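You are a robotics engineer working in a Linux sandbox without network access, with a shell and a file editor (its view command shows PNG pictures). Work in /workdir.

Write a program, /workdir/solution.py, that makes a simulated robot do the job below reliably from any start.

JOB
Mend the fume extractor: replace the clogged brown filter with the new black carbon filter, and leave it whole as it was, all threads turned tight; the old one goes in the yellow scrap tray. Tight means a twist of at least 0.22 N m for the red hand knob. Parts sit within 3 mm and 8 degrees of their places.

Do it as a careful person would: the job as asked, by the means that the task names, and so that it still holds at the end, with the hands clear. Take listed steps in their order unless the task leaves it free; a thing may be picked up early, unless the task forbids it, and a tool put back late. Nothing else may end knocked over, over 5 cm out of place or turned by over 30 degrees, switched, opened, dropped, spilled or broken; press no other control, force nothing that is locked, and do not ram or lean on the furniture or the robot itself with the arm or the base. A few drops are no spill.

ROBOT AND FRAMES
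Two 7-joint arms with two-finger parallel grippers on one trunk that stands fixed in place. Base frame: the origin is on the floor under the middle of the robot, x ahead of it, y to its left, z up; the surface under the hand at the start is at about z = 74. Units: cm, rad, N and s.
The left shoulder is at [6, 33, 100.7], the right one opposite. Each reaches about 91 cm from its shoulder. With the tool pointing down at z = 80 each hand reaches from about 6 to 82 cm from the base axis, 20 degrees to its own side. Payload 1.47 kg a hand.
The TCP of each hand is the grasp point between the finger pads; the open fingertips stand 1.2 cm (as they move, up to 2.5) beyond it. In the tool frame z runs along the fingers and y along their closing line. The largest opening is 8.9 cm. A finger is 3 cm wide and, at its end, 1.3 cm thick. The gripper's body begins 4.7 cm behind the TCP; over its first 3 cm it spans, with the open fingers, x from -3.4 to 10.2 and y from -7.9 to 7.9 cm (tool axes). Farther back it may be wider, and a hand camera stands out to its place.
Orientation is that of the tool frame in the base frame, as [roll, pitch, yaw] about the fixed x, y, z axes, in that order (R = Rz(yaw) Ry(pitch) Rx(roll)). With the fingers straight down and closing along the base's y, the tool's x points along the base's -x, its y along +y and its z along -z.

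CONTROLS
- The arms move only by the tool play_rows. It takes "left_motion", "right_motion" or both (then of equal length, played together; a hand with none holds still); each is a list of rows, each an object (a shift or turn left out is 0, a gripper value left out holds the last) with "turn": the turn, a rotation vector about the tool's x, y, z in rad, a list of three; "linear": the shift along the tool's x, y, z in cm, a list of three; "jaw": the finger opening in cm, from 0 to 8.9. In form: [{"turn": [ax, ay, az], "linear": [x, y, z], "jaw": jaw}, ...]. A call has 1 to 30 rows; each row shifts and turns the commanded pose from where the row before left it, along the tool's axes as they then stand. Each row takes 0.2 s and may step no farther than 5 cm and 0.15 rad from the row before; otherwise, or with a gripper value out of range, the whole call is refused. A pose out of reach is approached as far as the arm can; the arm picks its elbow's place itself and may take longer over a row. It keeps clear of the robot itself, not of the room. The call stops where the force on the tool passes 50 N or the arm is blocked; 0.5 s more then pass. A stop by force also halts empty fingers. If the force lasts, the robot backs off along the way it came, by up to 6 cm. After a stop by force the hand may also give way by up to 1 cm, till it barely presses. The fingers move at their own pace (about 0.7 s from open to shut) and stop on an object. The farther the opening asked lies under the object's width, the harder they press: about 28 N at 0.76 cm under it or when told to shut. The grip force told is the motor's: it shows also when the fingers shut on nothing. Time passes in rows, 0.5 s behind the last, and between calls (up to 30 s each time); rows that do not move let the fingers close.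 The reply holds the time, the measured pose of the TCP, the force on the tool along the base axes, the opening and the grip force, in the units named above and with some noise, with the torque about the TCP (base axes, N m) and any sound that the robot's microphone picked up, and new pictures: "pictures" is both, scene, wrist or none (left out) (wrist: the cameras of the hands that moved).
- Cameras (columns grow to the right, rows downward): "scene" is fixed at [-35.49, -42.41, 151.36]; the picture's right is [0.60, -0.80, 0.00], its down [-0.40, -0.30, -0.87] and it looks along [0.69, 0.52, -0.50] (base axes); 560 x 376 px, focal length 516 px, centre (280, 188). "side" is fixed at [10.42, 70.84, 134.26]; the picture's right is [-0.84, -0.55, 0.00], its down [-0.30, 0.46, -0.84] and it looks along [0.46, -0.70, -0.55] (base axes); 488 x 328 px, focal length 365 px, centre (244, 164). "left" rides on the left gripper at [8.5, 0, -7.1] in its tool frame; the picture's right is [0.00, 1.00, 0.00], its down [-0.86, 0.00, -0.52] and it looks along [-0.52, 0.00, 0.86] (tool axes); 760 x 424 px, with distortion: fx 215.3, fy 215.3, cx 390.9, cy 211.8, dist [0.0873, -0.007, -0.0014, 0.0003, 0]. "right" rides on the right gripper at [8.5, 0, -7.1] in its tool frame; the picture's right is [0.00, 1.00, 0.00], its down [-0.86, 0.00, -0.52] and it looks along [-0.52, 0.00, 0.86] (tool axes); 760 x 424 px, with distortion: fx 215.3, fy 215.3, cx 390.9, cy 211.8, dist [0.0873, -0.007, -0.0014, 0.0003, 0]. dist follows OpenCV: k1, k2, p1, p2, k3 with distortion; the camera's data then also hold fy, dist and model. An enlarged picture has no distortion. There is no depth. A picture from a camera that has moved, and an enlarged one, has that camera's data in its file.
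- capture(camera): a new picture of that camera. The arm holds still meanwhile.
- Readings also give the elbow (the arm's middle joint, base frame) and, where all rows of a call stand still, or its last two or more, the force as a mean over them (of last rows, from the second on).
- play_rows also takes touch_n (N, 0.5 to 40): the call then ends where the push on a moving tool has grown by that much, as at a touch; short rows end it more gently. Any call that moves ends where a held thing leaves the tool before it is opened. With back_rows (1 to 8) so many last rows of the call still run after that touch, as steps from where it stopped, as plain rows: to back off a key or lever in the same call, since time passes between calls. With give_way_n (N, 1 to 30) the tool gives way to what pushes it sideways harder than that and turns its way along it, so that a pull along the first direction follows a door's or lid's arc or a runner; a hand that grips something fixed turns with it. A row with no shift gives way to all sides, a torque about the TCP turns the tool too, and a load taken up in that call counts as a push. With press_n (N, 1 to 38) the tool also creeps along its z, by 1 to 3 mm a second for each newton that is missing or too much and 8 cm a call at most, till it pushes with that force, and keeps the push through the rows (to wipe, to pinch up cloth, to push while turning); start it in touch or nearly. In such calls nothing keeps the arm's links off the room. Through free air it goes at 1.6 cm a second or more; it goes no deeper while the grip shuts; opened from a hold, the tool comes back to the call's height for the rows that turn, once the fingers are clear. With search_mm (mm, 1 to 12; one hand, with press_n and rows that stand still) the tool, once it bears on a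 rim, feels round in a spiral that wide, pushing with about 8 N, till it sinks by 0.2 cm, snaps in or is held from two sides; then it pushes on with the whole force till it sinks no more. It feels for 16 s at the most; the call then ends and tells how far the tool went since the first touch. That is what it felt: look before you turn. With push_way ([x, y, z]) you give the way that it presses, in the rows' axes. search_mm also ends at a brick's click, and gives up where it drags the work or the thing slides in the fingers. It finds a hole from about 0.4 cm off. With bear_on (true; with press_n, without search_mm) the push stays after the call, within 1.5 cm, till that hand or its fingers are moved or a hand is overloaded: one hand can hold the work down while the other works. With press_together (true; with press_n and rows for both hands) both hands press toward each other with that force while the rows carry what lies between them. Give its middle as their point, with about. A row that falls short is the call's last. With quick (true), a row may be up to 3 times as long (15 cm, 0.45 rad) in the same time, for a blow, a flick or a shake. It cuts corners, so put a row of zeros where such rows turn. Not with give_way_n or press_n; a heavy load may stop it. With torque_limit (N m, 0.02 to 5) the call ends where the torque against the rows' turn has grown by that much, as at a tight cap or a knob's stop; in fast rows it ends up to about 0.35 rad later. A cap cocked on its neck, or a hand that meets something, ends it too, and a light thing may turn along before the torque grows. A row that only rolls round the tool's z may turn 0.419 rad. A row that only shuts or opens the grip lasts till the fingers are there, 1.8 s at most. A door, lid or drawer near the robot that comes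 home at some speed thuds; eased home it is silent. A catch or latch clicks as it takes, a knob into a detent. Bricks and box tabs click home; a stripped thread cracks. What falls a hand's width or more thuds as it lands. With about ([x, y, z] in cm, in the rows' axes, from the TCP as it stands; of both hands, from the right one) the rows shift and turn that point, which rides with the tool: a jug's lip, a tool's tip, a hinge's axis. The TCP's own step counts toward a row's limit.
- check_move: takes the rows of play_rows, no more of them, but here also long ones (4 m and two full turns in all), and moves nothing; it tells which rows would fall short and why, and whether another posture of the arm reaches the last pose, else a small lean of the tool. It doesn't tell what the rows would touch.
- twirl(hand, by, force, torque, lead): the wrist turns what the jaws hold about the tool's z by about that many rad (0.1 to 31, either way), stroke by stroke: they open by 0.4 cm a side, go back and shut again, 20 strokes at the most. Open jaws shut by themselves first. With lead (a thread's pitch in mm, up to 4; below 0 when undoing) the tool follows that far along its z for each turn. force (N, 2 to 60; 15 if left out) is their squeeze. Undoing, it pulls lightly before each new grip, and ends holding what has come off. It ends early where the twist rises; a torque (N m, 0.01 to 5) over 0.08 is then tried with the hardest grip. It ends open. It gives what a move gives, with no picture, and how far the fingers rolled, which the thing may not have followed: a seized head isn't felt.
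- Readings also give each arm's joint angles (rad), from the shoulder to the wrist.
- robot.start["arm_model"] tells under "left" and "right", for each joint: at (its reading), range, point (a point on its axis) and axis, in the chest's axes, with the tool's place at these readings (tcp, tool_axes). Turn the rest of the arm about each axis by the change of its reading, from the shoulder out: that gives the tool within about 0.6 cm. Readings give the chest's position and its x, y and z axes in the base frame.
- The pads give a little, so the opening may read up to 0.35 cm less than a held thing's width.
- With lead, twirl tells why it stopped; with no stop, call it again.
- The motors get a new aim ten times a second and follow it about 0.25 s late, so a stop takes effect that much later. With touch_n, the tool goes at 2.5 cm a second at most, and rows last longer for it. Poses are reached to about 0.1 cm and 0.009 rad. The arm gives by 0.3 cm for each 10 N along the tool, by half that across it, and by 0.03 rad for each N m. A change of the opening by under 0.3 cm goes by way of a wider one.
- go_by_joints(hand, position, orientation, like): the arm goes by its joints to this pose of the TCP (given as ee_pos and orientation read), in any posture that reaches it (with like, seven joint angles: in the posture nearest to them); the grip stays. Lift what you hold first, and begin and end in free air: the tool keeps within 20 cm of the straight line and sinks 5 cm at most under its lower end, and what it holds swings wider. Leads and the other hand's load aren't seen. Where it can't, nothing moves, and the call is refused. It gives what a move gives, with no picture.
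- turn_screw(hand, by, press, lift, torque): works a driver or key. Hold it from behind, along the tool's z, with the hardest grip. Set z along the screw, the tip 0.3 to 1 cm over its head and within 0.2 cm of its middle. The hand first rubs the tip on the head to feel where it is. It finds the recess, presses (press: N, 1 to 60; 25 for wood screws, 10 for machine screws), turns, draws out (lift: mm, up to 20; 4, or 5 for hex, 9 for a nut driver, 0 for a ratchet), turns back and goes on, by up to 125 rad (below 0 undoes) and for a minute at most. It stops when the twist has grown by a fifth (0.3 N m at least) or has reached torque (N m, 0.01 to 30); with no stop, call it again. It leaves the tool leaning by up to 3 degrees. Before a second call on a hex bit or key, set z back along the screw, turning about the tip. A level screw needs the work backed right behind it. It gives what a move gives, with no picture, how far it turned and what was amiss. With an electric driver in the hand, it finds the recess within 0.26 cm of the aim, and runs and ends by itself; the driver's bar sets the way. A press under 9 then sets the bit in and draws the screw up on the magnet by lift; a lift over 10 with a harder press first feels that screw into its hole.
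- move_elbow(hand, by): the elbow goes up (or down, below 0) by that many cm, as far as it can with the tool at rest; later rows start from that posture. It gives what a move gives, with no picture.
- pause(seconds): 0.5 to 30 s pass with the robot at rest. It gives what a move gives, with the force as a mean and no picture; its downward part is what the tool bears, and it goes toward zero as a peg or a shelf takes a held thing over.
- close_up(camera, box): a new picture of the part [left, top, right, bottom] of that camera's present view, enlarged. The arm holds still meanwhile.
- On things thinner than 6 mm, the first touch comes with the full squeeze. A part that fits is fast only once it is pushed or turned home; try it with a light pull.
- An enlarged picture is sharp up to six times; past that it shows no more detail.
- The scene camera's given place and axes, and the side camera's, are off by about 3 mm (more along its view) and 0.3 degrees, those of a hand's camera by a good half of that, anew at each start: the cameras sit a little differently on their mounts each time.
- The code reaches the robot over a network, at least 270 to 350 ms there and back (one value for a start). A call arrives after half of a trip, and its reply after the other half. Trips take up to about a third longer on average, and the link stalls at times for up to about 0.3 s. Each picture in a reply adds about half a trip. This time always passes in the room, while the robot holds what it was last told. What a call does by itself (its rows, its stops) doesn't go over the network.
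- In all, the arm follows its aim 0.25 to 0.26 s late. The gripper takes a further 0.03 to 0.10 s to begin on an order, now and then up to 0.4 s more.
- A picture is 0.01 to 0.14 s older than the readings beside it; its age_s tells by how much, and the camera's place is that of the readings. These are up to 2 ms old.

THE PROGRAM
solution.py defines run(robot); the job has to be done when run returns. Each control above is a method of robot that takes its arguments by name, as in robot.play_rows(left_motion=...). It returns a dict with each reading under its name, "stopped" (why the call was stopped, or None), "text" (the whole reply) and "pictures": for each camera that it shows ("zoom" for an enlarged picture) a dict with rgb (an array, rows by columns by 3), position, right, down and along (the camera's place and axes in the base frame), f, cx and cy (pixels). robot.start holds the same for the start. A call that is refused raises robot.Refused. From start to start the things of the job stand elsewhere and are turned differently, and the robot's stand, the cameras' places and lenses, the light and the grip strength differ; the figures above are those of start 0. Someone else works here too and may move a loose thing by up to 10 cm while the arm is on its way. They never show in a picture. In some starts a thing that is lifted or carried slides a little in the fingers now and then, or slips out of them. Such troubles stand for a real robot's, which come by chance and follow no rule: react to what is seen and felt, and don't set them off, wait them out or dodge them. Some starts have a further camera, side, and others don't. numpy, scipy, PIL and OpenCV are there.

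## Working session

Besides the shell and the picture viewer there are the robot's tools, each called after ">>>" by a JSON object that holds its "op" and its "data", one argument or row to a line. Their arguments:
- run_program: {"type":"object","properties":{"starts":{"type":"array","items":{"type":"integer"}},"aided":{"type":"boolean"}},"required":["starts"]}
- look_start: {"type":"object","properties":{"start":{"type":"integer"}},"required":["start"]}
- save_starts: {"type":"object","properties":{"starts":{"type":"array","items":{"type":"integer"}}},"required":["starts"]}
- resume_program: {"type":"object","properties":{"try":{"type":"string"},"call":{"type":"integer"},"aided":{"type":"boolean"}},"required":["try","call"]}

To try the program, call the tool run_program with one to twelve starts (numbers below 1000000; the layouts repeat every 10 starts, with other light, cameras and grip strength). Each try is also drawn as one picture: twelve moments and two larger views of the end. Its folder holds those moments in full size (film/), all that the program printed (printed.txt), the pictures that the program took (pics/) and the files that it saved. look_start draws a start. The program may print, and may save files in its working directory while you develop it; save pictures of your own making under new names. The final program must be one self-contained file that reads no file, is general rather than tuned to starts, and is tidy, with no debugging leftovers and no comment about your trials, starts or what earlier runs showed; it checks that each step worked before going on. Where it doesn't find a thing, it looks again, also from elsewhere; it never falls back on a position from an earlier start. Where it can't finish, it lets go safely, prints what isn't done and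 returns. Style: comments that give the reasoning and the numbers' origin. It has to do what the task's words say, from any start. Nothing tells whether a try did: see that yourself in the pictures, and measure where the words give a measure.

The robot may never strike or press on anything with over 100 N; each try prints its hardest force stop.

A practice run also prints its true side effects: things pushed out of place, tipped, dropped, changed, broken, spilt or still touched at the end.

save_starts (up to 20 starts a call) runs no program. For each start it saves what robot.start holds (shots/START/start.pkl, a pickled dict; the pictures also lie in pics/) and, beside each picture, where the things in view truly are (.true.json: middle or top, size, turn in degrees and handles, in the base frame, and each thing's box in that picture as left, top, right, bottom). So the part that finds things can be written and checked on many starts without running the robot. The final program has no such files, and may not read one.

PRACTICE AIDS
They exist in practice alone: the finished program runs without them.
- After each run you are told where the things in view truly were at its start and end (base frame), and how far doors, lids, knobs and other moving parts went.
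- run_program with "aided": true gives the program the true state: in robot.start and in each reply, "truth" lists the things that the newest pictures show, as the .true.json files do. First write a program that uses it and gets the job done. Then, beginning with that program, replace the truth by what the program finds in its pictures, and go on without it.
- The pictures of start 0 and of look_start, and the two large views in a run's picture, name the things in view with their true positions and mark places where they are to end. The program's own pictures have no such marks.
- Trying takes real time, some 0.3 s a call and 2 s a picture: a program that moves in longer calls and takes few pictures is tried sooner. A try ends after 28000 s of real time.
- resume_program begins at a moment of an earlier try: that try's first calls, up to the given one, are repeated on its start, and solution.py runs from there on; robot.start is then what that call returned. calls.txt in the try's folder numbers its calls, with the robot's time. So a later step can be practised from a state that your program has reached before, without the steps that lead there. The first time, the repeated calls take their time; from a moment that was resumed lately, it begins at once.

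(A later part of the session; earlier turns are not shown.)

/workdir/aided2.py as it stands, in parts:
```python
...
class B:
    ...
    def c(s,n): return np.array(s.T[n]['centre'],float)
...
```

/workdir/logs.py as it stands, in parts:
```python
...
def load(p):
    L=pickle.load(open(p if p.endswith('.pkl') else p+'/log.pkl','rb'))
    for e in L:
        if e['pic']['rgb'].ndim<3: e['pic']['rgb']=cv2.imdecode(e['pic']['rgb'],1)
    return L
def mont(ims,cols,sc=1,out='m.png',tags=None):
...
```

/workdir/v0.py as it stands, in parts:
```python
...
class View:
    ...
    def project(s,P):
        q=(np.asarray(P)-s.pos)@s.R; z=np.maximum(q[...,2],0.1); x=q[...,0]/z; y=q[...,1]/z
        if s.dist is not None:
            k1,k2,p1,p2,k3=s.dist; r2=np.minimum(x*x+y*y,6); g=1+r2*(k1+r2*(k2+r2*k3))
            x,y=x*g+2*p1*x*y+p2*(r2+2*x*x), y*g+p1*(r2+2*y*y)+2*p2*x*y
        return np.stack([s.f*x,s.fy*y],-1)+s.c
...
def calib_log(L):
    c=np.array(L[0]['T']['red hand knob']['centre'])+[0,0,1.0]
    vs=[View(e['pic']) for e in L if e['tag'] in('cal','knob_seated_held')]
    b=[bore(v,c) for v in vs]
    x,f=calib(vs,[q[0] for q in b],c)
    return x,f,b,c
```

```bash
cd /workdir; python3 - <<'E'
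from v0 import *; from logs import *
import glob,pickle
np.set_printoptions(precision=3,suppress=True,linewidth=200)
for s in (24,28,21):
  L=load(f'runs/007_start{s}')
  M=[]
  for e in L:
    p,R=e['pose']; pic=e['pic']; Rc=np.array([pic['right'],pic['down'],pic['along']]).T
    M.append(np.r_[R.T@(pic['position']-p),Rot.from_matrix(R.T@Rc).as_rotvec()*57.3])
  M=np.array(M); print(s,'median',np.median(M,0),'std',M[8:].std(0)); print((M[1:8]-np.median(M,0)).T)
for s in range(6):
    d=pickle.load(open(f'shots/{s}/start.pkl','rb'))
    for h in ('left','right'):
        p=np.array(d[h+'_ee_pos']);R=Rot.from_euler('xyz',d[h+'_orientation']).as_matrix();pic=d['pictures'][h]
        print(s,h,R.T@(pic['position']-p),pic['f'],pic['cx'],pic['cy'],pic['dist'],end=' | ')
    print()
E
```

```text
24 median [  8.403  -0.061  -7.07  -24.28  -24.488  87.602] std [0.043 0.035 0.032 0.079 0.104 0.07 ]
[[-0.007 -0.018  0.2    0.056  0.022  0.001  0.004]
 [ 0.02   0.053  0.1    0.191  0.051  0.024 -0.028]
 [ 0.02   0.035 -0.01   0.041  0.003 -0.017 -0.005]
 [ 0.001 -0.159 -0.277 -0.175 -0.05  -0.073 -0.046]
 [ 0.04   0.001  0.179 -0.029  0.003 -0.001 -0.046]
 [-0.049 -0.053 -0.055  0.091  0.06  -0.    -0.002]]
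28 median [  8.428   0.067  -7.068 -24.385 -24.498  87.488] std [0.042 0.041 0.033 0.07  0.078 0.09 ]
[[ 0.014  0.075  0.16   0.16   0.011 -0.034  0.012]
 [-0.021  0.069 -0.107  0.02   0.037  0.005  0.03 ]
 [-0.128 -0.072 -0.017 -0.012 -0.035 -0.032 -0.001]
 [-0.074  0.059 -0.001 -0.09  -0.336  0.078  0.008]
 [-0.028 -0.049  0.244  0.11   0.123  0.048 -0.062]
 [-0.004  0.162  0.126  0.12  -0.033  0.021 -0.057]]
21 median [  8.579  -0.011  -7.071 -24.377 -24.384  87.621] std [0.037 0.033 0.038 0.07  0.06  0.043]
[[ 0.001 -0.085 -0.091 -0.067 -0.062 -0.022  0.006]
 [ 0.02  -0.106  0.076 -0.034 -0.008 -0.096  0.008]
 [ 0.011 -0.01   0.009  0.007 -0.009 -0.028  0.011]
 [ 0.014  0.038 -0.092  0.006  0.255  0.001 -0.034]
 [-0.015 -0.074 -0.131 -0.084 -0.028  0.005  0.017]
 [-0.032 -0.033 -0.048  0.117 -0.014  0.174 -0.047]]
0 left [ 8.54   0.002 -7.11 ] 215.3 390.9 211.8 [ 0.087 -0.007 -0.001  0.     0.   ] | 0 right [ 8.42   0.068 -7.08 ] 215.3 390.9 211.8 [ 0.087 -0.007 -0.001  0.     0.   ] | 
1 left [ 8.54   0.028 -7.12 ] 215.3 390.9 211.8 [ 0.087 -0.007 -0.001  0.     0.   ] | 1 right [ 8.42  -0.021 -7.09 ] 215.3 390.9 211.8 [ 0.087 -0.007 -0.001  0.     0.   ] | 
2 left [ 8.53   0.011 -7.13 ] 215.3 390.9 211.8 [ 0.087 -0.007 -0.001  0.     0.   ] | 2 right [ 8.44   0.041 -7.06 ] 215.3 390.9 211.8 [ 0.087 -0.007 -0.001  0.     0.   ] | 
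3 left [ 8.55  -0.011 -7.12 ] 215.3 390.9 211.8 [ 0.087 -0.007 -0.001  0.     0.   ] | 3 right [ 8.42  -0.002 -7.07 ] 215.3 390.9 211.8 [ 0.087 -0.007 -0.001  0.     0.   ] | 
4 left [ 8.48  -0.029 -7.12 ] 215.3 390.9 211.8 [ 0.087 -0.007 -0.001  0.     0.   ] | 4 right [ 8.58   0.028 -7.07 ] 215.3 390.9 211.8 [ 0.087 -0.007 -0.001  0.     0.   ] | 
5 left [ 8.46  -0.009 -7.13 ] 215.3 390.9 211.8 [ 0.087 -0.007 -0.001  0.     0.   ] | 5 right [ 8.62  -0.059 -7.06 ] 215.3 390.9 211.8 [ 0.087 -0.007 -0.001  0.     0.   ] | 
```

```bash
cd /workdir; python3 - <<'E'
from v0 import *; from logs import *
import glob,pickle
np.set_printoptions(precision=3,suppress=True,linewidth=200)
L=load('runs/005_start4')
for i in (33,34,41,42,49,50): print(L[i]['tag'],L[i]['pic']['position'],L[i]['pic']['along'],L[i]['pose'][0])
MR=np.array([[0,1,0],[-0.8559,0,-0.5172],[-0.5172,0,0.8559]]).T; MP=np.array([8.5,0,-7.1])
E=[];F=[]
for d in sorted(glob.glob('runs/007*')):
    L=load(d); D=[]
    for e in L:
        p,R=e['pose']; pic=e['pic']; Rc=np.array([pic['right'],pic['down'],pic['along']]).T
        D.append(np.r_[pic['position']-(p+R@MP),Rot.from_matrix(Rc@(R@MR).T).as_rotvec()*57.3])
        pic['position']=p+R@MP; pic['right'],pic['down'],pic['along']=(R@MR).T
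    D=np.array(D); x,f,b,c=calib_log(L); E.append(x[:3]-c); F.append(f[:-6]*.4)
    print(d[-2:],'base off',np.median(D,0),'mad',np.median(np.abs(D-np.median(D,0)),0),'err',x[:3]-c,np.std(F[-1]).round(2))
    if d[-2:]=='24': print(np.c_[D,[e['pose'][0] for e in L]][:30])
E
```

```text
hover black carbon filter [57.04 -2.27 96.98] [ 0.513 -0.103 -0.852] [65.54 -3.96 89.92]
hoverfull black carbon filter [57.03 -2.3  96.97] [ 0.512 -0.103 -0.853] [65.54 -3.96 89.92]
hover wire guard [57.06 -2.26 97.86] [ 0.508 -0.104 -0.855] [65.47 -3.96 90.79]
hoverfull wire guard [57.06 -2.26 97.86] [ 0.508 -0.104 -0.855] [65.47 -3.96 90.79]
hover red hand knob [57.14 -2.29 96.11] [ 0.503 -0.1   -0.859] [65.52 -3.98 88.98]
hoverfull red hand knob [57.14 -2.29 96.11] [ 0.503 -0.1   -0.859] [65.52 -3.98 88.98]
20 base off [-0.018 -0.034  0.023  0.024  0.008  0.014] mad [0.014 0.012 0.019 0.026 0.032 0.025] err [-0.01  -0.027 -0.013] 0.61
21 base off [-0.081  0.015 -0.028  0.027  0.035 -0.031] mad [0.012 0.021 0.014 0.033 0.027 0.042] err [-0.011  0.025  0.026] 0.63
22 base off [ 0.032  0.     0.025 -0.076  0.05   0.005] mad [0.009 0.015 0.018 0.024 0.027 0.038] err [-0.022 -0.011  0.035] 0.54
23 base off [-0.001  0.03   0.022  0.046 -0.04  -0.009] mad [0.016 0.018 0.014 0.038 0.033 0.04 ] err [-0.014 -0.032  0.112] 0.95
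24 base off [ 0.077 -0.09  -0.03  -0.102  0.065 -0.05 ] mad [0.01  0.02  0.017 0.022 0.032 0.03 ] err [ 0.019 -0.033  0.011] 0.86
[[  0.067  -0.09   -0.03   -0.099   0.104  -0.001  55.48   -7.99  103.85 ]
 [  0.087  -0.07   -0.05   -0.092   0.084   0.008  65.47   -4.13   92.66 ]
 [ -0.034  -0.109  -0.064  -0.063   0.051   0.013  65.58   -3.94   92.48 ]
 [  0.095  -0.055  -0.02   -0.135   0.057   0.071  65.47   -4.07   92.45 ]
 [  0.118  -0.069  -0.07   -0.087   0.025  -0.13   65.49   -7.94   93.06 ]
 [  0.075  -0.033  -0.005  -0.031   0.015  -0.12   61.55   -4.15   92.38 ]
 [  0.08   -0.064  -0.014  -0.078   0.008  -0.043  65.45   -4.     97.85 ]
 [  0.063  -0.112  -0.024  -0.123   0.01   -0.056  65.5    -4.     87.28 ]
 [  0.096  -0.114  -0.061  -0.072   0.061   0.029  65.41   -3.93   90.04 ]
 [  0.067  -0.096  -0.06   -0.129   0.049   0.018  52.88   -4.4    90.06 ]
 [  0.061  -0.033   0.056  -0.101   0.003  -0.014  52.98   -4.54   81.88 ]
 [  0.04   -0.075  -0.088  -0.123   0.069  -0.133  65.48   -3.83   93.08 ]
 [  0.085  -0.068  -0.153  -0.573   0.139  -0.582  65.46   -3.98   90.55 ]
 [  0.08   -0.115  -0.051  -0.098   0.075  -0.034  65.5    -4.03   86.11 ]
 [  0.071  -0.11   -0.022  -0.081   0.083  -0.02   65.47   -4.14   91.01 ]
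 [  0.062  -0.098  -0.023  -0.111   0.062  -0.137  68.55  -20.98   90.73 ]
 [  0.085  -0.068   0.     -0.128   0.073  -0.086  68.55  -21.     83.57 ]
 [  0.085  -0.078  -0.03   -0.107   0.095  -0.089  65.64   -4.01   93.06 ]
 [  0.087  -0.085  -0.008  -0.133   0.115  -0.067  65.57   -3.92   89.43 ]
 [  0.123  -0.012  -0.006  -0.08    0.088  -0.019  65.44   -4.12   84.3  ]
 [  0.053  -0.096  -0.094  -0.12    0.004  -0.053  65.58   -4.07   90.62 ]
 [  0.024   0.018  -0.027  -0.161   0.049  -0.072  51.44   12.32   90.54 ]
 [  0.117  -0.086  -0.027  -0.078  -0.012  -0.055  51.54   12.45   83.23 ]
 [  0.054  -0.123  -0.077  -0.181   0.021  -0.103  65.31   -3.75   90.86 ]
 [  0.077  -0.034  -0.026  -0.09    0.169  -0.054  55.66   -8.2   103.96 ]
 [  0.071  -0.107  -0.049  -0.249   0.104  -0.046  55.66  -19.91   93.04 ]
 [  0.085  -0.114  -0.021  -0.124   0.028  -0.036  55.62  -19.88   82.52 ]
 [  0.074  -0.091  -0.03   -0.123   0.064  -0.032  45.77  -20.14   77.74 ]
 [  0.088  -0.042  -0.064  -0.192  -0.002  -0.097  45.72  -20.06   79.84 ]
 [  0.095  -0.093  -0.063  -0.069   0.104  -0.047  65.49   -4.     90.01 ]]
25 base off [ 0.021  0.027  0.038 -0.009  0.078  0.028] mad [0.01  0.015 0.018 0.021 0.029 0.039] err [0.007 0.03  0.098] 0.71
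26 base off [-0.045  0.001  0.021 -0.081  0.056  0.045] mad [0.017 0.014 0.014 0.034 0.045 0.03 ] err [-0.012 -0.022 -0.182] 0.23
27 base off [ 0.068 -0.053 -0.022 -0.081 -0.012 -0.031] mad [0.017 0.017 0.017 0.03  0.033 0.034] err [-0.02  -0.012  0.044] 0.39
28 base off [ 0.095  0.041 -0.032 -0.097 -0.034  0.06 ] mad [0.018 0.022 0.015 0.034 0.04  0.045] err [-0.001 -0.026 -0.236] 1.1
29 base off [-0.029  0.114 -0.02   0.02  -0.005 -0.031] mad [0.019 0.014 0.017 0.022 0.036 0.041] err [-0.032  0.009  0.382] 0.75
```

```bash
cd /workdir; cat >> v0.py <<'E'
MR=np.array([[0,1,0],[-0.8559,0,-0.5172],[-0.5172,0,0.8559]]).T; MP=np.array([8.5,0,-7.1])
def offs(pose,pic):
    p,R=pose; Rc=np.array([pic['right'],pic['down'],pic['along']]).T
    return np.r_[pic['position']-(p+R@MP),Rot.from_matrix(Rc@(R@MR).T).as_rotvec()]
def strip(L):
    o=np.median([offs(e['pose'],e['pic']) for e in L],0)
    for e in L:
        pic=e['pic']; Rc=Rot.from_rotvec(-o[3:]).as_matrix()@np.array([pic['right'],pic['down'],pic['along']]).T
        pic['position']=pic['position']-o[:3]; pic['right'],pic['down'],pic['along']=Rc.T
        R=Rc@MR.T; e['pose']=(pic['position']-R@MP,R)
    return o
E
python3 - <<'E'
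from v0 import *; from logs import *
import glob,pickle,v0
np.set_printoptions(precision=3,suppress=True,linewidth=200)
for s,h,d in ((4,'right','005_start4'),(5,'left','005_start5')):
    st=pickle.load(open(f'shots/{s}/start.pkl','rb'))
    print(offs((np.array(st[h+'_ee_pos']),Rot.from_euler('xyz',st[h+'_orientation']).as_matrix()),st['pictures'][h])*[1,1,1,57,57,57], strip(load('runs/'+d))*[1,1,1,57,57,57])
for d in sorted(glob.glob('runs/007*')):
    L=load(d); strip(L); x,f,b,c=calib_log(L)
    print(d[-2:],'err',x[:3]-c,'corr',x[3:6],x[6:]*57.3,'res',np.std(f[:-6]*.4).round(2))
E
```

```text
[-0.08   0.028 -0.03  -0.033 -0.013 -0.103] [-0.083  0.007 -0.016  0.007  0.009 -0.075]
[ 0.04  -0.009  0.03  -0.012  0.046 -0.034] [ 0.043  0.01   0.035 -0.027  0.052  0.03 ]
20 err [-0.003 -0.019  0.014] corr [ 0.108 -0.151 -0.26 ] [-0.042 -0.085 -0.083] res 0.19
21 err [-0.004 -0.013  0.047] corr [-0.068  0.059  0.157] [0.061 0.095 0.08 ] res 0.19
22 err [ 0.009 -0.007  0.071] corr [-0.04   0.028 -0.135] [0.048 0.005 0.08 ] res 0.21
23 err [-0.008 -0.006 -0.067] corr [-0.008  0.051 -0.241] [ 0.007 -0.154 -0.047] res 0.25
24 err [ 0.007 -0.011  0.046] corr [-0.046 -0.195  0.014] [ 0.053 -0.015  0.013] res 0.23
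25 err [ 0.007 -0.012 -0.056] corr [-0.073 -0.036  0.075] [ 0.032  0.034 -0.034] res 0.22
26 err [ 0.008 -0.002 -0.024] corr [ 0.158  0.027 -0.055] [-0.147  0.216 -0.061] res 0.23
27 err [ 0.002 -0.022 -0.005] corr [ 0.065 -0.061 -0.27 ] [ 0.034 -0.11  -0.125] res 0.13
28 err [-0.002 -0.018 -0.11 ] corr [-0.109 -0.075  0.214] [-0.169  0.21   0.053] res 0.18
29 err [ 0.006 -0.011  0.037] corr [-0.088  0.007  0.227] [-0.056  0.048 -0.008] res 0.29
```

```bash
cd /workdir; cat > dims.py <<'E'
from v0 import *; from logs import *
import glob
np.set_printoptions(precision=3,suppress=True,linewidth=200)
def grad(v):
    g=cv2.GaussianBlur(v.rgb.astype(np.float32),(0,0),0.8)
    return np.sqrt((cv2.Sobel(g,-1,1,0)**2+cv2.Sobel(g,-1,0,1)**2).sum(-1)), np.abs(g-cv2.GaussianBlur(g,(0,0),5)).sum(-1)
rs=np.arange(0,6.2,0.02); zs=np.arange(-0.3,3.3,0.02); a=np.linspace(0,2*np.pi,72,endpoint=False)
acc={}
for d in ['runs/007_start20','runs/007_start21','runs/007_start24','runs/007_start27']:
    L=load(d); strip(L); x,f,b,c=calib_log(L)
    for e in L:
        for name,tags in (('wire guard',('above wire guard','open wire guard','put wire guard','seated wire guard')),('black carbon filter',('above black carbon filter','open black carbon filter','seated black carbon filter'))):
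            if e['tag'] not in tags: continue
            t=e['T'][name]; v=View(e['pic'],x[3:]); top=t['foot_top_z'][1]+x[2]-c[2]
            if t['tilt']: continue
            H=2.95 if name=='wire guard' else 2.6
            foot=(74 if top<80 else 84.5-H if H>2.8 else 80.6)+x[2]-c[2]
            g,_=grad(v); g=np.minimum(g,np.percentile(g,97))
            r,z,A=np.meshgrid(rs,zs,a,indexing='ij')
            uv=v.project(np.stack([t['centre'][0]+r*np.cos(A),t['centre'][1]+r*np.sin(A),foot+z],-1)).astype(np.float32).reshape(len(rs),-1,2)
            s=cv2.remap(g,uv[...,0],uv[...,1],cv2.INTER_LINEAR).reshape(r.shape)
            acc[name]=acc.get(name,0)+np.sqrt(s).mean(-1)
ims=[]
for n,A in acc.items():
    A=A.T[::-1]; A=(A-A.min())/(A.max()-A.min()); im=cv2.applyColorMap((A**2*255).astype(np.uint8),cv2.COLORMAP_VIRIDIS)[...,::-1]
    im=cv2.resize(im,None,fx=2.5,fy=2.5); ims.append(im)
    mx=(ndi.maximum_filter(A,7)==A)&(A>0.55)
    print(n,[(rs[j].round(2),zs[::-1][i].round(2),A[i,j].round(2)) for i,j in sorted(np.argwhere(mx).tolist(),key=lambda q:q[1])])
mont(ims,2)
E
python3 dims.py | sed 's/np.float[0-9]*//g; s/((/(/g'
```

```text
wire guard [(0.0), (2.46), (0.8)), (0.36), (2.9), (1.0)), (1.2), (2.92), (0.97)), (1.2), (1.68), (0.59)), (1.52), (2.46), (0.56)), (2.1), (1.94), (0.91)), (2.22), (3.14), (0.55)), (2.3), (1.94), (0.9)), (2.5), (2.64), (0.64)), (2.62), (3.1), (0.55)), (2.94), (0.72), (0.57)), (3.04), (0.88), (0.57)), (3.2), (1.68), (0.86)), (3.38), (1.72), (0.85)), (3.44), (2.12), (0.59)), (3.52), (2.38), (0.55)), (4.24), (0.36), (0.59)), (4.3), (1.08), (0.81)), (4.48), (1.1), (0.81)), (5.26), (0.32), (0.85)), (5.74), (-0.3), (0.62))]
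black carbon filter [(0.0), (3.28), (0.8)), (0.0), (2.04), (0.76)), (0.12), (2.22), (0.66)), (0.14), (3.08), (0.58)), (0.36), (2.66), (0.94)), (1.2), (2.66), (1.0)), (5.26), (1.08), (1.0)), (5.46), (0.88), (0.85)), (5.48), (1.06), (0.85)), (5.74), (0.76), (0.77))]
```

View /workdir/m.png

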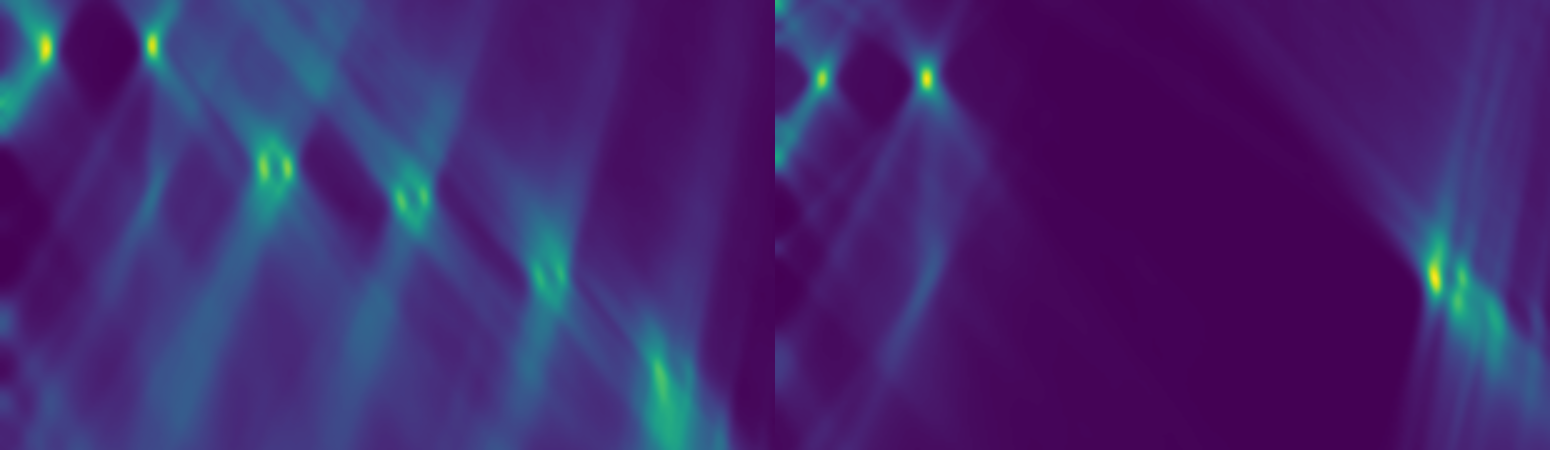

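```bash
cd /workdir; python3 - <<'E'
from v0 import *; from logs import *
import glob
np.set_printoptions(precision=2,suppress=True,linewidth=200)
# knob outline: far half of the top face, seen from three sides
R=[]
for d in sorted(glob.glob('runs/007*'))[:6]:
    L=load(d); strip(L); x,f,b,c=calib_log(L)
    for e in L[1:4]:
        v=View(e['pic'],x[3:]); I=v.rgb.astype(np.float32); red=(I[...,0]-I[...,1]-np.maximum(I[...,1]-I[...,2],0))/(I[...,0]+20)
        away=x[:2]-v.pos[:2]; a0=np.arctan2(away[1],away[0]); rs=np.arange(1.3,2.2,0.005)
        for a in np.radians(np.arange(0,360,2.5)):
            if np.cos(a-a0)<0.4: continue
            uv=v.project(x[:3]+np.outer(rs,[np.cos(a),np.sin(a),0])).astype(np.float32)
            p=cv2.remap(red,uv[None,:,0],uv[None,:,1],cv2.INTER_LINEAR)[0]
            R.append((np.degrees(a)%60,rs[np.argmin(ndi.gaussian_filter1d(p,6,order=1))]))
R=np.array(R); print(np.array([[a,np.median(R[np.abs(R[:,0]-a)<.1,1])] for a in np.arange(0,60,2.5)]).T)
# colours
for d in sorted(glob.glob('runs/007*')):
    L=load(d); strip(L); x,f,b,c=calib_log(L); e=L[0]; v=View(e['pic'],x[3:]); T=e['T']
    def col(P):
        u=v.project(np.array(P,float)).round().astype(int); return np.median(v.rgb[u[1]-1:u[1]+2,u[0]-1:u[0]+2].reshape(-1,3),0).astype(int)
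    n=np.array(T['black carbon filter']['centre'])
    print(d[-2:],'mat',col(c+[-22,3,-12.5]),col(c+[3,-18,-12.5]),'hub',col(n+[-.8,0,1.3]),'disc',col(n+[-3,0,-.3]),'tray',col(T['yellow scrap tray']['centre']),'knob',col(c+[-1,0,0]),'brown',col(c+[-3.8,0,-4.9]),'house',col(c+[-6,5.5,-6]),'edge',col(c+[-26.3,-5,-12.5]))
E
```

```text
[[ 0.    2.5   5.    7.5  10.   12.5  15.   17.5  20.   22.5  25.   27.5  30.   32.5  35.   37.5  40.   42.5  45.   47.5  50.   52.5  55.   57.5 ]
 [ 1.66  1.66  1.67  1.68  1.69  1.72  1.74  1.76  1.79  1.79  1.79  1.8   1.81  1.81  1.8   1.78  1.77  1.75  1.73  1.71  1.7   1.68  1.67  1.66]]
20 mat [102 119 125] [102 118 125] hub [ 53  88 139] disc [42 42 43] tray [159 130  33] knob [122  35  30] brown [93 88 80] house [142 142 138] edge [146 151 154]
21 mat [125 139 155] [122 136 152] hub [ 64 100 164] disc [51 50 54] tray [174 138  40] knob [161  45  44] brown [123 115 111] house [176 172 178] edge [186 187 205]
22 mat [142 152 154] [137 149 150] hub [ 77 115 168] disc [52 50 48] tray [210 164  42] knob [160  45  38] brown [114 102  91] house [189 181 170] edge [187 184 181]
23 mat [129 139 146] [122 133 142] hub [ 63  98 157] disc [49 46 46] tray [189 145  38] knob [155  42  36] brown [129 117 110] house [184 175 172] edge [183 178 183]
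24 mat [152 170 190] [129 147 163] hub [ 73 116 189] disc [53 53 57] tray [209 171  51] knob [171  51  48] brown [128 119 111] house [190 189 196] edge [205 210 227]
25 mat [126 144 151] [113 129 138] hub [ 61  98 156] disc [53 52 52] tray [178 143  39] knob [132  39  34] brown [109 103  95] house [151 150 147] edge [-9223372036854775808 -9223372036854775808 -9223372036854775808]
26 mat [108 122 130] [104 118 125] hub [ 54  87 138] disc [41 40 41] tray [155 123  30] knob [129  36  32] brown [104  95  88] house [153 151 149] edge [-9223372036854775808 -9223372036854775808 -9223372036854775808]
27 mat [147 157 165] [132 141 148] hub [ 79 118 177] disc [59 56 57] tray [229 178  50] knob [180  49  43] brown [146 135 127] house [203 192 188] edge [200 196 202]
28 mat [144 154 162] [130 139 146] hub [ 75 109 168] disc [55 51 51] tray [222 170  47] knob [170  46  41] brown [107  91  81] house [194 182 179] edge [192 187 192]
29 mat [106 124 140] [102 121 137] hub [ 55  94 157] disc [46 47 52] tray [163 136  39] knob [139  40  38] brown [111 107 106] house [152 155 161] edge [149 158 171]
numpy/_core/fromnumeric.py:3860: RuntimeWarning: Mean of empty slice.
  return _methods._mean(a, axis=axis, dtype=dtype,
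numpy/_core/_methods.py:136: RuntimeWarning: invalid value encountered in divide
  ret = um.true_divide(
<stdin>:21: RuntimeWarning: invalid value encountered in cast
```

```bash
cd /workdir; ls; cat lib1.py; cat aided2.py
```

```text
aided.py
aided2.py
dims.py
lib0.py
lib1.py
logs.py
m.png
mont.py
pics
rect.py
runs
shots
showlog.py
solution.py
start0
tab.py
v0.py
import numpy as np, cv2, pickle
from scipy.spatial.transform import Rotation as Rot
def down(yaw=0.,pitch=0.):
    return (Rot.from_euler('z',yaw)*Rot.from_euler('y',-pitch)).as_matrix()@np.diag([-1.,1,-1])
def rows_to(p0,R0,p1,R1,step=4.0,jaw=None):
    rv=Rot.from_matrix(R0.T@R1).as_rotvec(); d=np.array(p1)-p0
    n=max(1,int(np.ceil(max(np.linalg.norm(d)/step,np.linalg.norm(rv)/0.14))))
    rows=[];R=R0
    for i in range(n):
        row={'linear':(R.T@d/n).tolist(),'turn':(rv/n).tolist()}
        if jaw is not None: row['jaw']=jaw
        rows.append(row); R=R@Rot.from_rotvec(rv/n).as_matrix()
    return rows
K,G,O,N,Y='red hand knob','wire guard','clogged brown filter','black carbon filter','yellow scrap tray'
class B:
    def __init__(s,robot):
        s.r=robot; s.last=robot.start; s.T={}; s.upd(robot.start); s.log=[]
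    def upd(s,r):
        for t in r.get('truth',[]): s.T[t['name']]=t
    def pose(s,h=None):
        h=h or s.h
        return np.array(s.last[h+'_ee_pos'],float), Rot.from_euler('xyz',s.last[h+'_orientation']).as_matrix()
    def st(s,tag):
        r=s.last;h=s.h
        extra={a:v for a,v in r.items() if a not in s.r.start and not a.startswith(('left','right'))}
        print(f"{r['clock']:6.1f} {tag:14s}",r[h+'_ee_pos'],r[h+'_orientation'],'F',r.get(h+'_mean force',r[h+'_ft_force']),'M',r[h+'_torque'],'gap',r[h+'_finger_gap'],r[h+'_grip_force'],'j4,7',r[h+'_joint angles'][3],r[h+'_joint angles'][6],(r['stopped'] or '')[:90])
    def play(s,rows,h=None,tag='play',**k):
        h=h or s.h
        for i in range(0,len(rows),30):
            s.last=s.r.play_rows(**{h+'_motion':rows[i:i+30]},**k); s.upd(s.last)
            if s.last['stopped']: break
        if tag or s.last['stopped']: s.st(tag)
        return s.last
    def go(s,p,R=None,step=4.0,jaw=None,h=None,tag='',**k):
        p0,R0=s.pose(h); h=h or s.h
        if R is None: R=R0
        rv=Rot.from_matrix(R0.T@R).as_rotvec()
        j7=s.last[h+'_joint angles'][6]; sgn=-1 if h=='left' else 1
        if abs(j7+sgn*rv[2])>3.1 and abs(rv[2])>0.5:
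            a=rv[2]-np.sign(rv[2])*2*np.pi; n=int(np.ceil(abs(a)/0.3))
            s.play([{'turn':[0,0,a/n]}]*n,h,'unwind'); p0,R0=s.pose(h)
        s.play(rows_to(p0,R0,p,R,step,jaw),h,tag,**k)
        if not k and np.linalg.norm(s.pose(h)[0]-p)>1: s.st('SHORT'); raise SystemError('short')
        return s.last
    def settle(s,p,R,tol=0.06,**k):
        s.go(p,R,**k)
        for i in range(5):
            e=s.pose()[0]-p
            if np.linalg.norm(e[:2])<tol and abs(e[2])<0.1: break
            s.go(p,R)
        s.st(f'settle {i}')
    def look(s,tag,box=None):
        r=s.r.capture(camera=s.h) if box is None else s.r.close_up(camera=s.h,box=box)
        s.upd(r); pic=list(r['pictures'].values())[0]
        s.log.append(dict(tag=tag,pic=pic,pose=s.pose(),gap=s.last[s.h+'_finger_gap'],T=dict(s.T),hand=s.h))
    def c(s,n): return np.array(s.T[n]['centre'],float)
    def show(s,n):
        t=s.T[n]; print('      ',n,t['centre'],t['yaw'],t['tilt'],t['foot_top_z'])
import numpy as np, cv2, pickle
from scipy.spatial.transform import Rotation as Rot
def down(yaw=0.,pitch=0.):
    return (Rot.from_euler('z',yaw)*Rot.from_euler('y',-pitch)).as_matrix()@np.diag([-1.,1,-1])
def rows_to(p0,R0,p1,R1,step=4.0,jaw=None):
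    rv=Rot.from_matrix(R0.T@R1).as_rotvec(); d=np.array(p1)-p0
    n=max(1,int(np.ceil(max(np.linalg.norm(d)/step,np.linalg.norm(rv)/0.14))))
    rows=[];R=R0
    for i in range(n):
        row={'linear':(R.T@d/n).tolist(),'turn':(rv/n).tolist()}
        if jaw is not None: row['jaw']=jaw
        rows.append(row); R=R@Rot.from_rotvec(rv/n).as_matrix()
    return rows
K,G,O,N,Y='red hand knob','wire guard','clogged brown filter','black carbon filter','yellow scrap tray'
class B:
    def __init__(s,robot):
        s.r=robot; s.last=robot.start; s.T={}; s.upd(robot.start); s.log=[]
    def upd(s,r):
        for t in r.get('truth',[]): s.T[t['name']]=t
    def pose(s,h=None):
        h=h or s.h
        return np.array(s.last[h+'_ee_pos'],float), Rot.from_euler('xyz',s.last[h+'_orientation']).as_matrix()
    def st(s,tag):
        r=s.last;h=s.h
        extra={a:v for a,v in r.items() if a not in s.r.start and not a.startswith(('left','right'))}
        print(f"{r['clock']:6.1f} {tag:14s}",r[h+'_ee_pos'],r[h+'_orientation'],'F',r.get(h+'_mean force',r[h+'_ft_force']),'M',r[h+'_torque'],'gap',r[h+'_finger_gap'],r[h+'_grip_force'],'j4,7',r[h+'_joint angles'][3],r[h+'_joint angles'][6],(r['stopped'] or '')[:90])
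    def play(s,rows,h=None,tag='play',**k):
        h=h or s.h
        for i in range(0,len(rows),30):
            s.last=s.r.play_rows(**{h+'_motion':rows[i:i+30]},**k); s.upd(s.last)
            if s.last['stopped']: break
        if tag or s.last['stopped']: s.st(tag)
        return s.last
    def go(s,p,R=None,step=4.0,jaw=None,h=None,tag='',**k):
        p0,R0=s.pose(h); h=h or s.h
        if R is None: R=R0
        rv=Rot.from_matrix(R0.T@R).as_rotvec()
        j7=s.last[h+'_joint angles'][6]; sgn=-1 if h=='left' else 1
        if abs(j7+sgn*rv[2])>3.1 and abs(rv[2])>0.5:
            a=rv[2]-np.sign(rv[2])*2*np.pi; n=int(np.ceil(abs(a)/0.3))
            s.play([{'turn':[0,0,a/n]}]*n,h,'unwind'); p0,R0=s.pose(h)
        s.play(rows_to(p0,R0,p,R,step,jaw),h,tag,**k)
        if not k and np.linalg.norm(s.pose(h)[0]-p)>1: s.st('SHORT'); raise SystemError('short')
        return s.last
    def settle(s,p,R,tol=0.06,**k):
        s.go(p,R,**k)
        for i in range(5):
            e=s.pose()[0]-p
            if np.linalg.norm(e[:2])<tol and abs(e[2])<0.1: break
            s.go(p,R)
        s.st(f'settle {i}')
    def look(s,tag,box=None):
        r=s.r.capture(camera=s.h) if box is None else s.r.close_up(camera=s.h,box=box)
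        s.upd(r); pic=list(r['pictures'].values())[0]
        s.log.append(dict(tag=tag,pic=pic,pose=s.pose(),gap=s.last[s.h+'_finger_gap'],T=dict(s.T),hand=s.h))
    def c(s,n): return np.array(s.T[n]['centre'],float)
    def show(s,n):
        t=s.T[n]; print('      ',n,t['centre'],t['yaw'],t['tilt'],t['foot_top_z'])
import sys
ZB=[270,110,510,310]
HB=[250,130,530,350]
class Lost(Exception): pass
def run(robot):
    b=B(robot); out=sys.stdout; sys.stdout=open('trace.txt','w')
    try: job(b,robot)
    except Exception as e: print('EXC',repr(e)); print('EXC',repr(e),file=out)
    finally:
        for e in b.log: e['pic']['rgb']=cv2.imencode('.png',e['pic']['rgb'])[1]
        pickle.dump(b.log,open('log.pkl','wb')); sys.stdout.close(); sys.stdout=out
def job(b,robot):
    S=b.c(K)[:2]
    b.h=h='left' if S[1]>1 else 'right'; sg=1 if h=='left' else -1
    b.go([30,-sg*45,112],h='right' if h=='left' else 'left')
    R=down(sg*0.3)
    P=lambda xy,z:np.array([xy[0],xy[1],z])
    def overview(tag):
        b.go(P(b.pose()[0],100)); b.go(P(S+[-10,-4],104),R); b.look(tag); print(b.last[h+'_joint angles'])
    b.last=robot.go_by_joints(hand=h,position=list(P(S+[-10,-4],106)),orientation=list(Rot.from_matrix(R).as_euler('xyz')),like=[0.5,0.3,0,1.7,0,1.2,-2.3]); b.st('joints'); print(b.last[h+'_joint angles'])
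    overview('over0')
    for yaw in (0.3,1.8,3.3):
        b.go(P(S,92.5),down(sg*yaw),tag='cal'); b.look('cal',ZB)
    b.go(P(S+[0,sg*4],93),down(sg*1.8)@Rot.from_euler('y',0.0).as_matrix(),tag='cal'); b.look('cal',[230,60,550,330])
    b.go(P(S+[-4,0],92.5),down(sg*.3,0.35),tag='cal'); b.look('cal',ZB)
    b.go(P(S,98),R,tag='cal'); b.look('cal',ZB)
    b.settle(P(S,87.3),R,jaw=6)
    b.play([{'jaw':0}])
    b.look('knob_seated_held',HB)
    for i in range(5):
        b.last=robot.twirl(hand=h,by=-31,force=30,lead=-1.0); b.upd(b.last); b.st('undo')
        if b.last[h+'_grip_force']>5: break
    def spot(rad,others):
        best=None
        for x in np.arange(-23+rad,10-rad):
            for y in np.arange(-23+rad,7-rad):
                q=S+[x,y]
                if np.linalg.norm(q-[6,sg*33])>69: continue
                d=[np.linalg.norm(np.maximum(np.abs([x,y])-[7,9.2],0))]+[np.linalg.norm(q-b.c(n)[:2])-r for n,r in others]
                sc=min(min(d)-rad,3)-0.01*np.hypot(x,y)
                if best is None or sc>best[0]: best=(sc,q)
        return best[1]
    def check():
        if b.last[h+'_finger_gap']<1 or 'left the' in (b.last['stopped'] or '') :
            print('LOST',[l for l in b.last['text'].split('\n') if not l.startswith(('left_','right_','chest'))]); raise Lost()
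    def go(*a,**k):
        try: b.go(*a,**k)
        except SystemError:
            b.play([{}]*4); check(); raise
        check()
    def lower(z,n=3,tag='lower'):
        p,Rc=b.pose()
        return go(P(p,z),step=0.3,touch_n=n,tag=tag)
    def put(name,xy,ztcp):
        go(P(b.pose()[0],max(b.pose()[0][2],90)),R)
        go(P(xy,b.pose()[0][2]),R,tag='carry'); b.look('carry '+name); b.show(name)
        go(P(xy,ztcp+1.0),R,tag='down'); lower(ztcp-0.5)
        b.play([{'jaw':5.5}],tag='open'); b.go(P(xy,ztcp+5),R); b.look('put '+name,ZB); b.show(name)
        b.go(P(xy,93),R)
    def pick(name,tip,lift):
        b.go(P(b.pose()[0],93),R)
        b.go(P(b.c(name),93),R); b.look('high '+name); b.show(name)
        top=b.T[name]['foot_top_z'][1]
        b.go(P(b.c(name),top+6),R,jaw=5.5); b.look('above '+name,ZB); b.show(name)
        xy=b.c(name)[:2]; b.go(P(xy,top+6),R)
        b.settle(P(xy,top-tip+2.5),R); b.look('open '+name,HB); b.show(name)
        b.play([{'jaw':0}],tag='grip'); check()
        go(P(xy,top-tip+2.5+lift),R,step=1,tag='lift'); b.look('held '+name,HB); b.show(name)
    def fit(name,tip,h_,seat):
        z=86.2+h_-tip+2.5
        go(P(b.pose()[0],z),R,tag='up'); go(P(S,z),R); b.settle(P(S,z),R); check(); b.look('hover '+name,HB); b.show(name)
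        if b.T[name]['tilt']<8:
            b.settle(b.pose()[0]+P(S-b.c(name)[:2],0),R)
        lower(seat+h_-tip+2.5-0.4); b.look('low '+name,HB); b.show(name)
    def retry(name,first,again):
        for i in range(3):
            try: return (first if i==0 else again)()
            except Lost:
                b.last=robot.pause(seconds=2); b.play([{'jaw':5.5}]); b.look('lost '+name); overview('lostover '+name); b.show(name)
                b.go(P(b.c(name),95),R); b.look('lostabove '+name); b.look('lostzoom '+name,ZB)
                if b.T[name]['tilt']>12: raise ValueError('tilted')
    def k1():
        go(P(b.pose()[0],90),step=1,tag='lift'); go(P(S,90),R); b.look('held '+K,HB); b.show(K)
        put(K,spot(2.5,[(N,5.5)]),74+90-b.T[K]['foot_top_z'][0])
    retry(K,k1,lambda:None)
    def g1(): pick(G,0.85,5); put(G,spot(6,[(N,5.5),(K,2)]),74+2.95-0.85+2.5)
    retry(G,g1,g1)
    def o1(): pick(O,1.3,6); put(O,b.c(Y)[:2],74.4+2.6-1.3+2.5)
    retry(O,o1,o1)
    b.go(P(S,91),R); b.look('bare',ZB)
    overview('over1')
    def n2(): pick(N,1.3,2); fit(N,1.3,2.6,80.6); b.play([{'jaw':5.5}],tag='open'); b.go(P(S,91),R); b.look('seated '+N,ZB); b.show(N)
    retry(N,n2,n2)
    def g2(): pick(G,0.85,2); fit(G,0.85,2.95,81.55); b.play([{'jaw':5.5}],tag='open'); b.go(P(S,91),R); b.look('seated '+G,ZB); b.show(G)
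    retry(G,g2,g2)
    def k2(): pick(K,1.7,2); fit(K,1.7,2.0,85.0)
    retry(K,k2,k2)
    for i in range(5):
        b.last=robot.twirl(hand=h,by=31,force=30,lead=1.0,torque=0.35); b.upd(b.last); b.st('do'); b.look('screw',HB); b.show(K); b.show(G)
        if b.last['stopped']: break
    b.go(P(S,93)); b.go(P(S,93),R); b.look('end',ZB); overview('over2')
```

```bash
cd /workdir; cat v0.py; cat logs.py; ls runs; ls runs/007_start22 | head -30; ls shots/0 shots/0/pics
```

```text
import numpy as np, cv2
from scipy.spatial.transform import Rotation as Rot
from scipy.optimize import least_squares
from scipy import ndimage as ndi
OFF=0.5
class View:
    def __init__(s,pic,corr=np.zeros(6)):
        s.pic=pic; s.rgb=pic['rgb']; s.f=pic['f']; s.fy=pic.get('fy',s.f); s.c=np.array([pic['cx'],pic['cy']])-OFF
        s.dist=pic.get('dist'); s.set(corr)
    def set(s,corr):
        R=np.array([s.pic['right'],s.pic['down'],s.pic['along']],float).T
        s.pos=np.array(s.pic['position'])+R@corr[:3]; s.R=R@Rot.from_rotvec(corr[3:]).as_matrix(); return s
    def project(s,P):
        q=(np.asarray(P)-s.pos)@s.R; z=np.maximum(q[...,2],0.1); x=q[...,0]/z; y=q[...,1]/z
        if s.dist is not None:
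            k1,k2,p1,p2,k3=s.dist; r2=np.minimum(x*x+y*y,6); g=1+r2*(k1+r2*(k2+r2*k3))
            x,y=x*g+2*p1*x*y+p2*(r2+2*x*x), y*g+p1*(r2+2*y*y)+2*p2*x*y
        return np.stack([s.f*x,s.fy*y],-1)+s.c
    def ray(s,uv):
        uv=np.asarray(uv,float); xy=(uv-s.c)/[s.f,s.fy]
        if s.dist is not None:
            xy=cv2.undistortPoints(xy.reshape(-1,1,2),np.eye(3),np.array(s.dist,float)).reshape(uv.shape)
        d=np.concatenate([xy,np.ones_like(xy[...,:1])],-1)@s.R.T
        return d/np.linalg.norm(d,axis=-1,keepdims=True)
    def on_plane(s,uv,z):
        d=s.ray(uv); return s.pos+d*((z-s.pos[2])/d[...,2])[...,None]
    def scale(s,P): return s.f/((np.asarray(P)-s.pos)@s.R[:,2])
    def top(s,c,half,res,img=None):
        t=np.arange(-half,half+1e-6,res); X,Y=np.meshgrid(t,t,indexing='ij')
        uv=s.project(np.stack([X+c[0],Y+c[1],X*0+c[2]],-1)).astype(np.float32)
        return cv2.remap(s.rgb if img is None else img,uv[...,0],uv[...,1],cv2.INTER_LINEAR),t
def bore(v,c):
    im,t=v.top(c,0.9,0.02,v.rgb.astype(np.float32)); r=cv2.GaussianBlur(im[...,0],(0,0),1.0)
    face=np.median(r); dark=np.percentile(r,4)
    m=r<(face+dark)/2; lab,n=ndi.label(m); k=np.argmax(np.bincount(lab.ravel())[1:])+1
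    h=cv2.convexHull(np.argwhere(lab==k).astype(np.float32)); M=cv2.moments(h)
    p=np.array([c[0]+t[0]+0.02*M['m10']/M['m00'],c[1]+t[0]+0.02*M['m01']/M['m00'],c[2]])
    return v.project(p),M['m00']*0.0004,dark/face
def calib(views,uvs,c):
    def res(x):
        out=[(v.set(x[3:]).project(x[:3])-uv)/0.4 for v,uv in zip(views,uvs)]
        return np.concatenate(out+[x[3:6]/0.2,x[6:]/0.003])
    r=least_squares(res,np.r_[c,np.zeros(6)],x_scale=[1]*6+[.02]*3); res(r.x)
    return r.x,r.fun
def calib_log(L):
    c=np.array(L[0]['T']['red hand knob']['centre'])+[0,0,1.0]
    vs=[View(e['pic']) for e in L if e['tag'] in('cal','knob_seated_held')]
    b=[bore(v,c) for v in vs]
    x,f=calib(vs,[q[0] for q in b],c)
    return x,f,b,c
MR=np.array([[0,1,0],[-0.8559,0,-0.5172],[-0.5172,0,0.8559]]).T; MP=np.array([8.5,0,-7.1])
def offs(pose,pic):
    p,R=pose; Rc=np.array([pic['right'],pic['down'],pic['along']]).T
    return np.r_[pic['position']-(p+R@MP),Rot.from_matrix(Rc@(R@MR).T).as_rotvec()]
def strip(L):
    o=np.median([offs(e['pose'],e['pic']) for e in L],0)
    for e in L:
        pic=e['pic']; Rc=Rot.from_rotvec(-o[3:]).as_matrix()@np.array([pic['right'],pic['down'],pic['along']]).T
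        pic['position']=pic['position']-o[:3]; pic['right'],pic['down'],pic['along']=Rc.T
        R=Rc@MR.T; e['pose']=(pic['position']-R@MP,R)
    return o
import pickle,cv2,numpy as np
def load(p):
    L=pickle.load(open(p if p.endswith('.pkl') else p+'/log.pkl','rb'))
    for e in L:
        if e['pic']['rgb'].ndim<3: e['pic']['rgb']=cv2.imdecode(e['pic']['rgb'],1)
    return L
def mont(ims,cols,sc=1,out='m.png',tags=None):
    ims=[cv2.resize(np.ascontiguousarray(i[...,::-1]),None,fx=sc,fy=sc,interpolation=cv2.INTER_AREA) for i in ims]
    h=max(i.shape[0] for i in ims); w=max(i.shape[1] for i in ims)
    M=np.zeros((h*((len(ims)+cols-1)//cols),w*cols,3),np.uint8)
    for k,i in enumerate(ims):
        if tags: cv2.putText(i,str(tags[k]),(3,12),0,0.45,(0,255,255),1)
        r,c=divmod(k,cols); M[r*h:r*h+i.shape[0],c*w:c*w+i.shape[1]]=i
    cv2.imwrite(out,M)
002_start0
003_start0
004_start5
005_start4
005_start5
006_start5
006_start6
006_start7
006_start8
007_start20
007_start21
007_start22
007_start23
007_start24
007_start25
007_start26
007_start27
007_start28
007_start29
calls.txt
film
film.png
log.pkl
pics
printed.txt
solution.py
trace.txt
shots/0:
pics
start.pkl

shots/0/pics:
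000_left.json
000_left.png
000_left.true.json
000_right.json
000_right.png
000_right.true.json
000_scene.json
000_scene.png
000_scene.true.json
000_side.json
000_side.png
000_side.true.json
```

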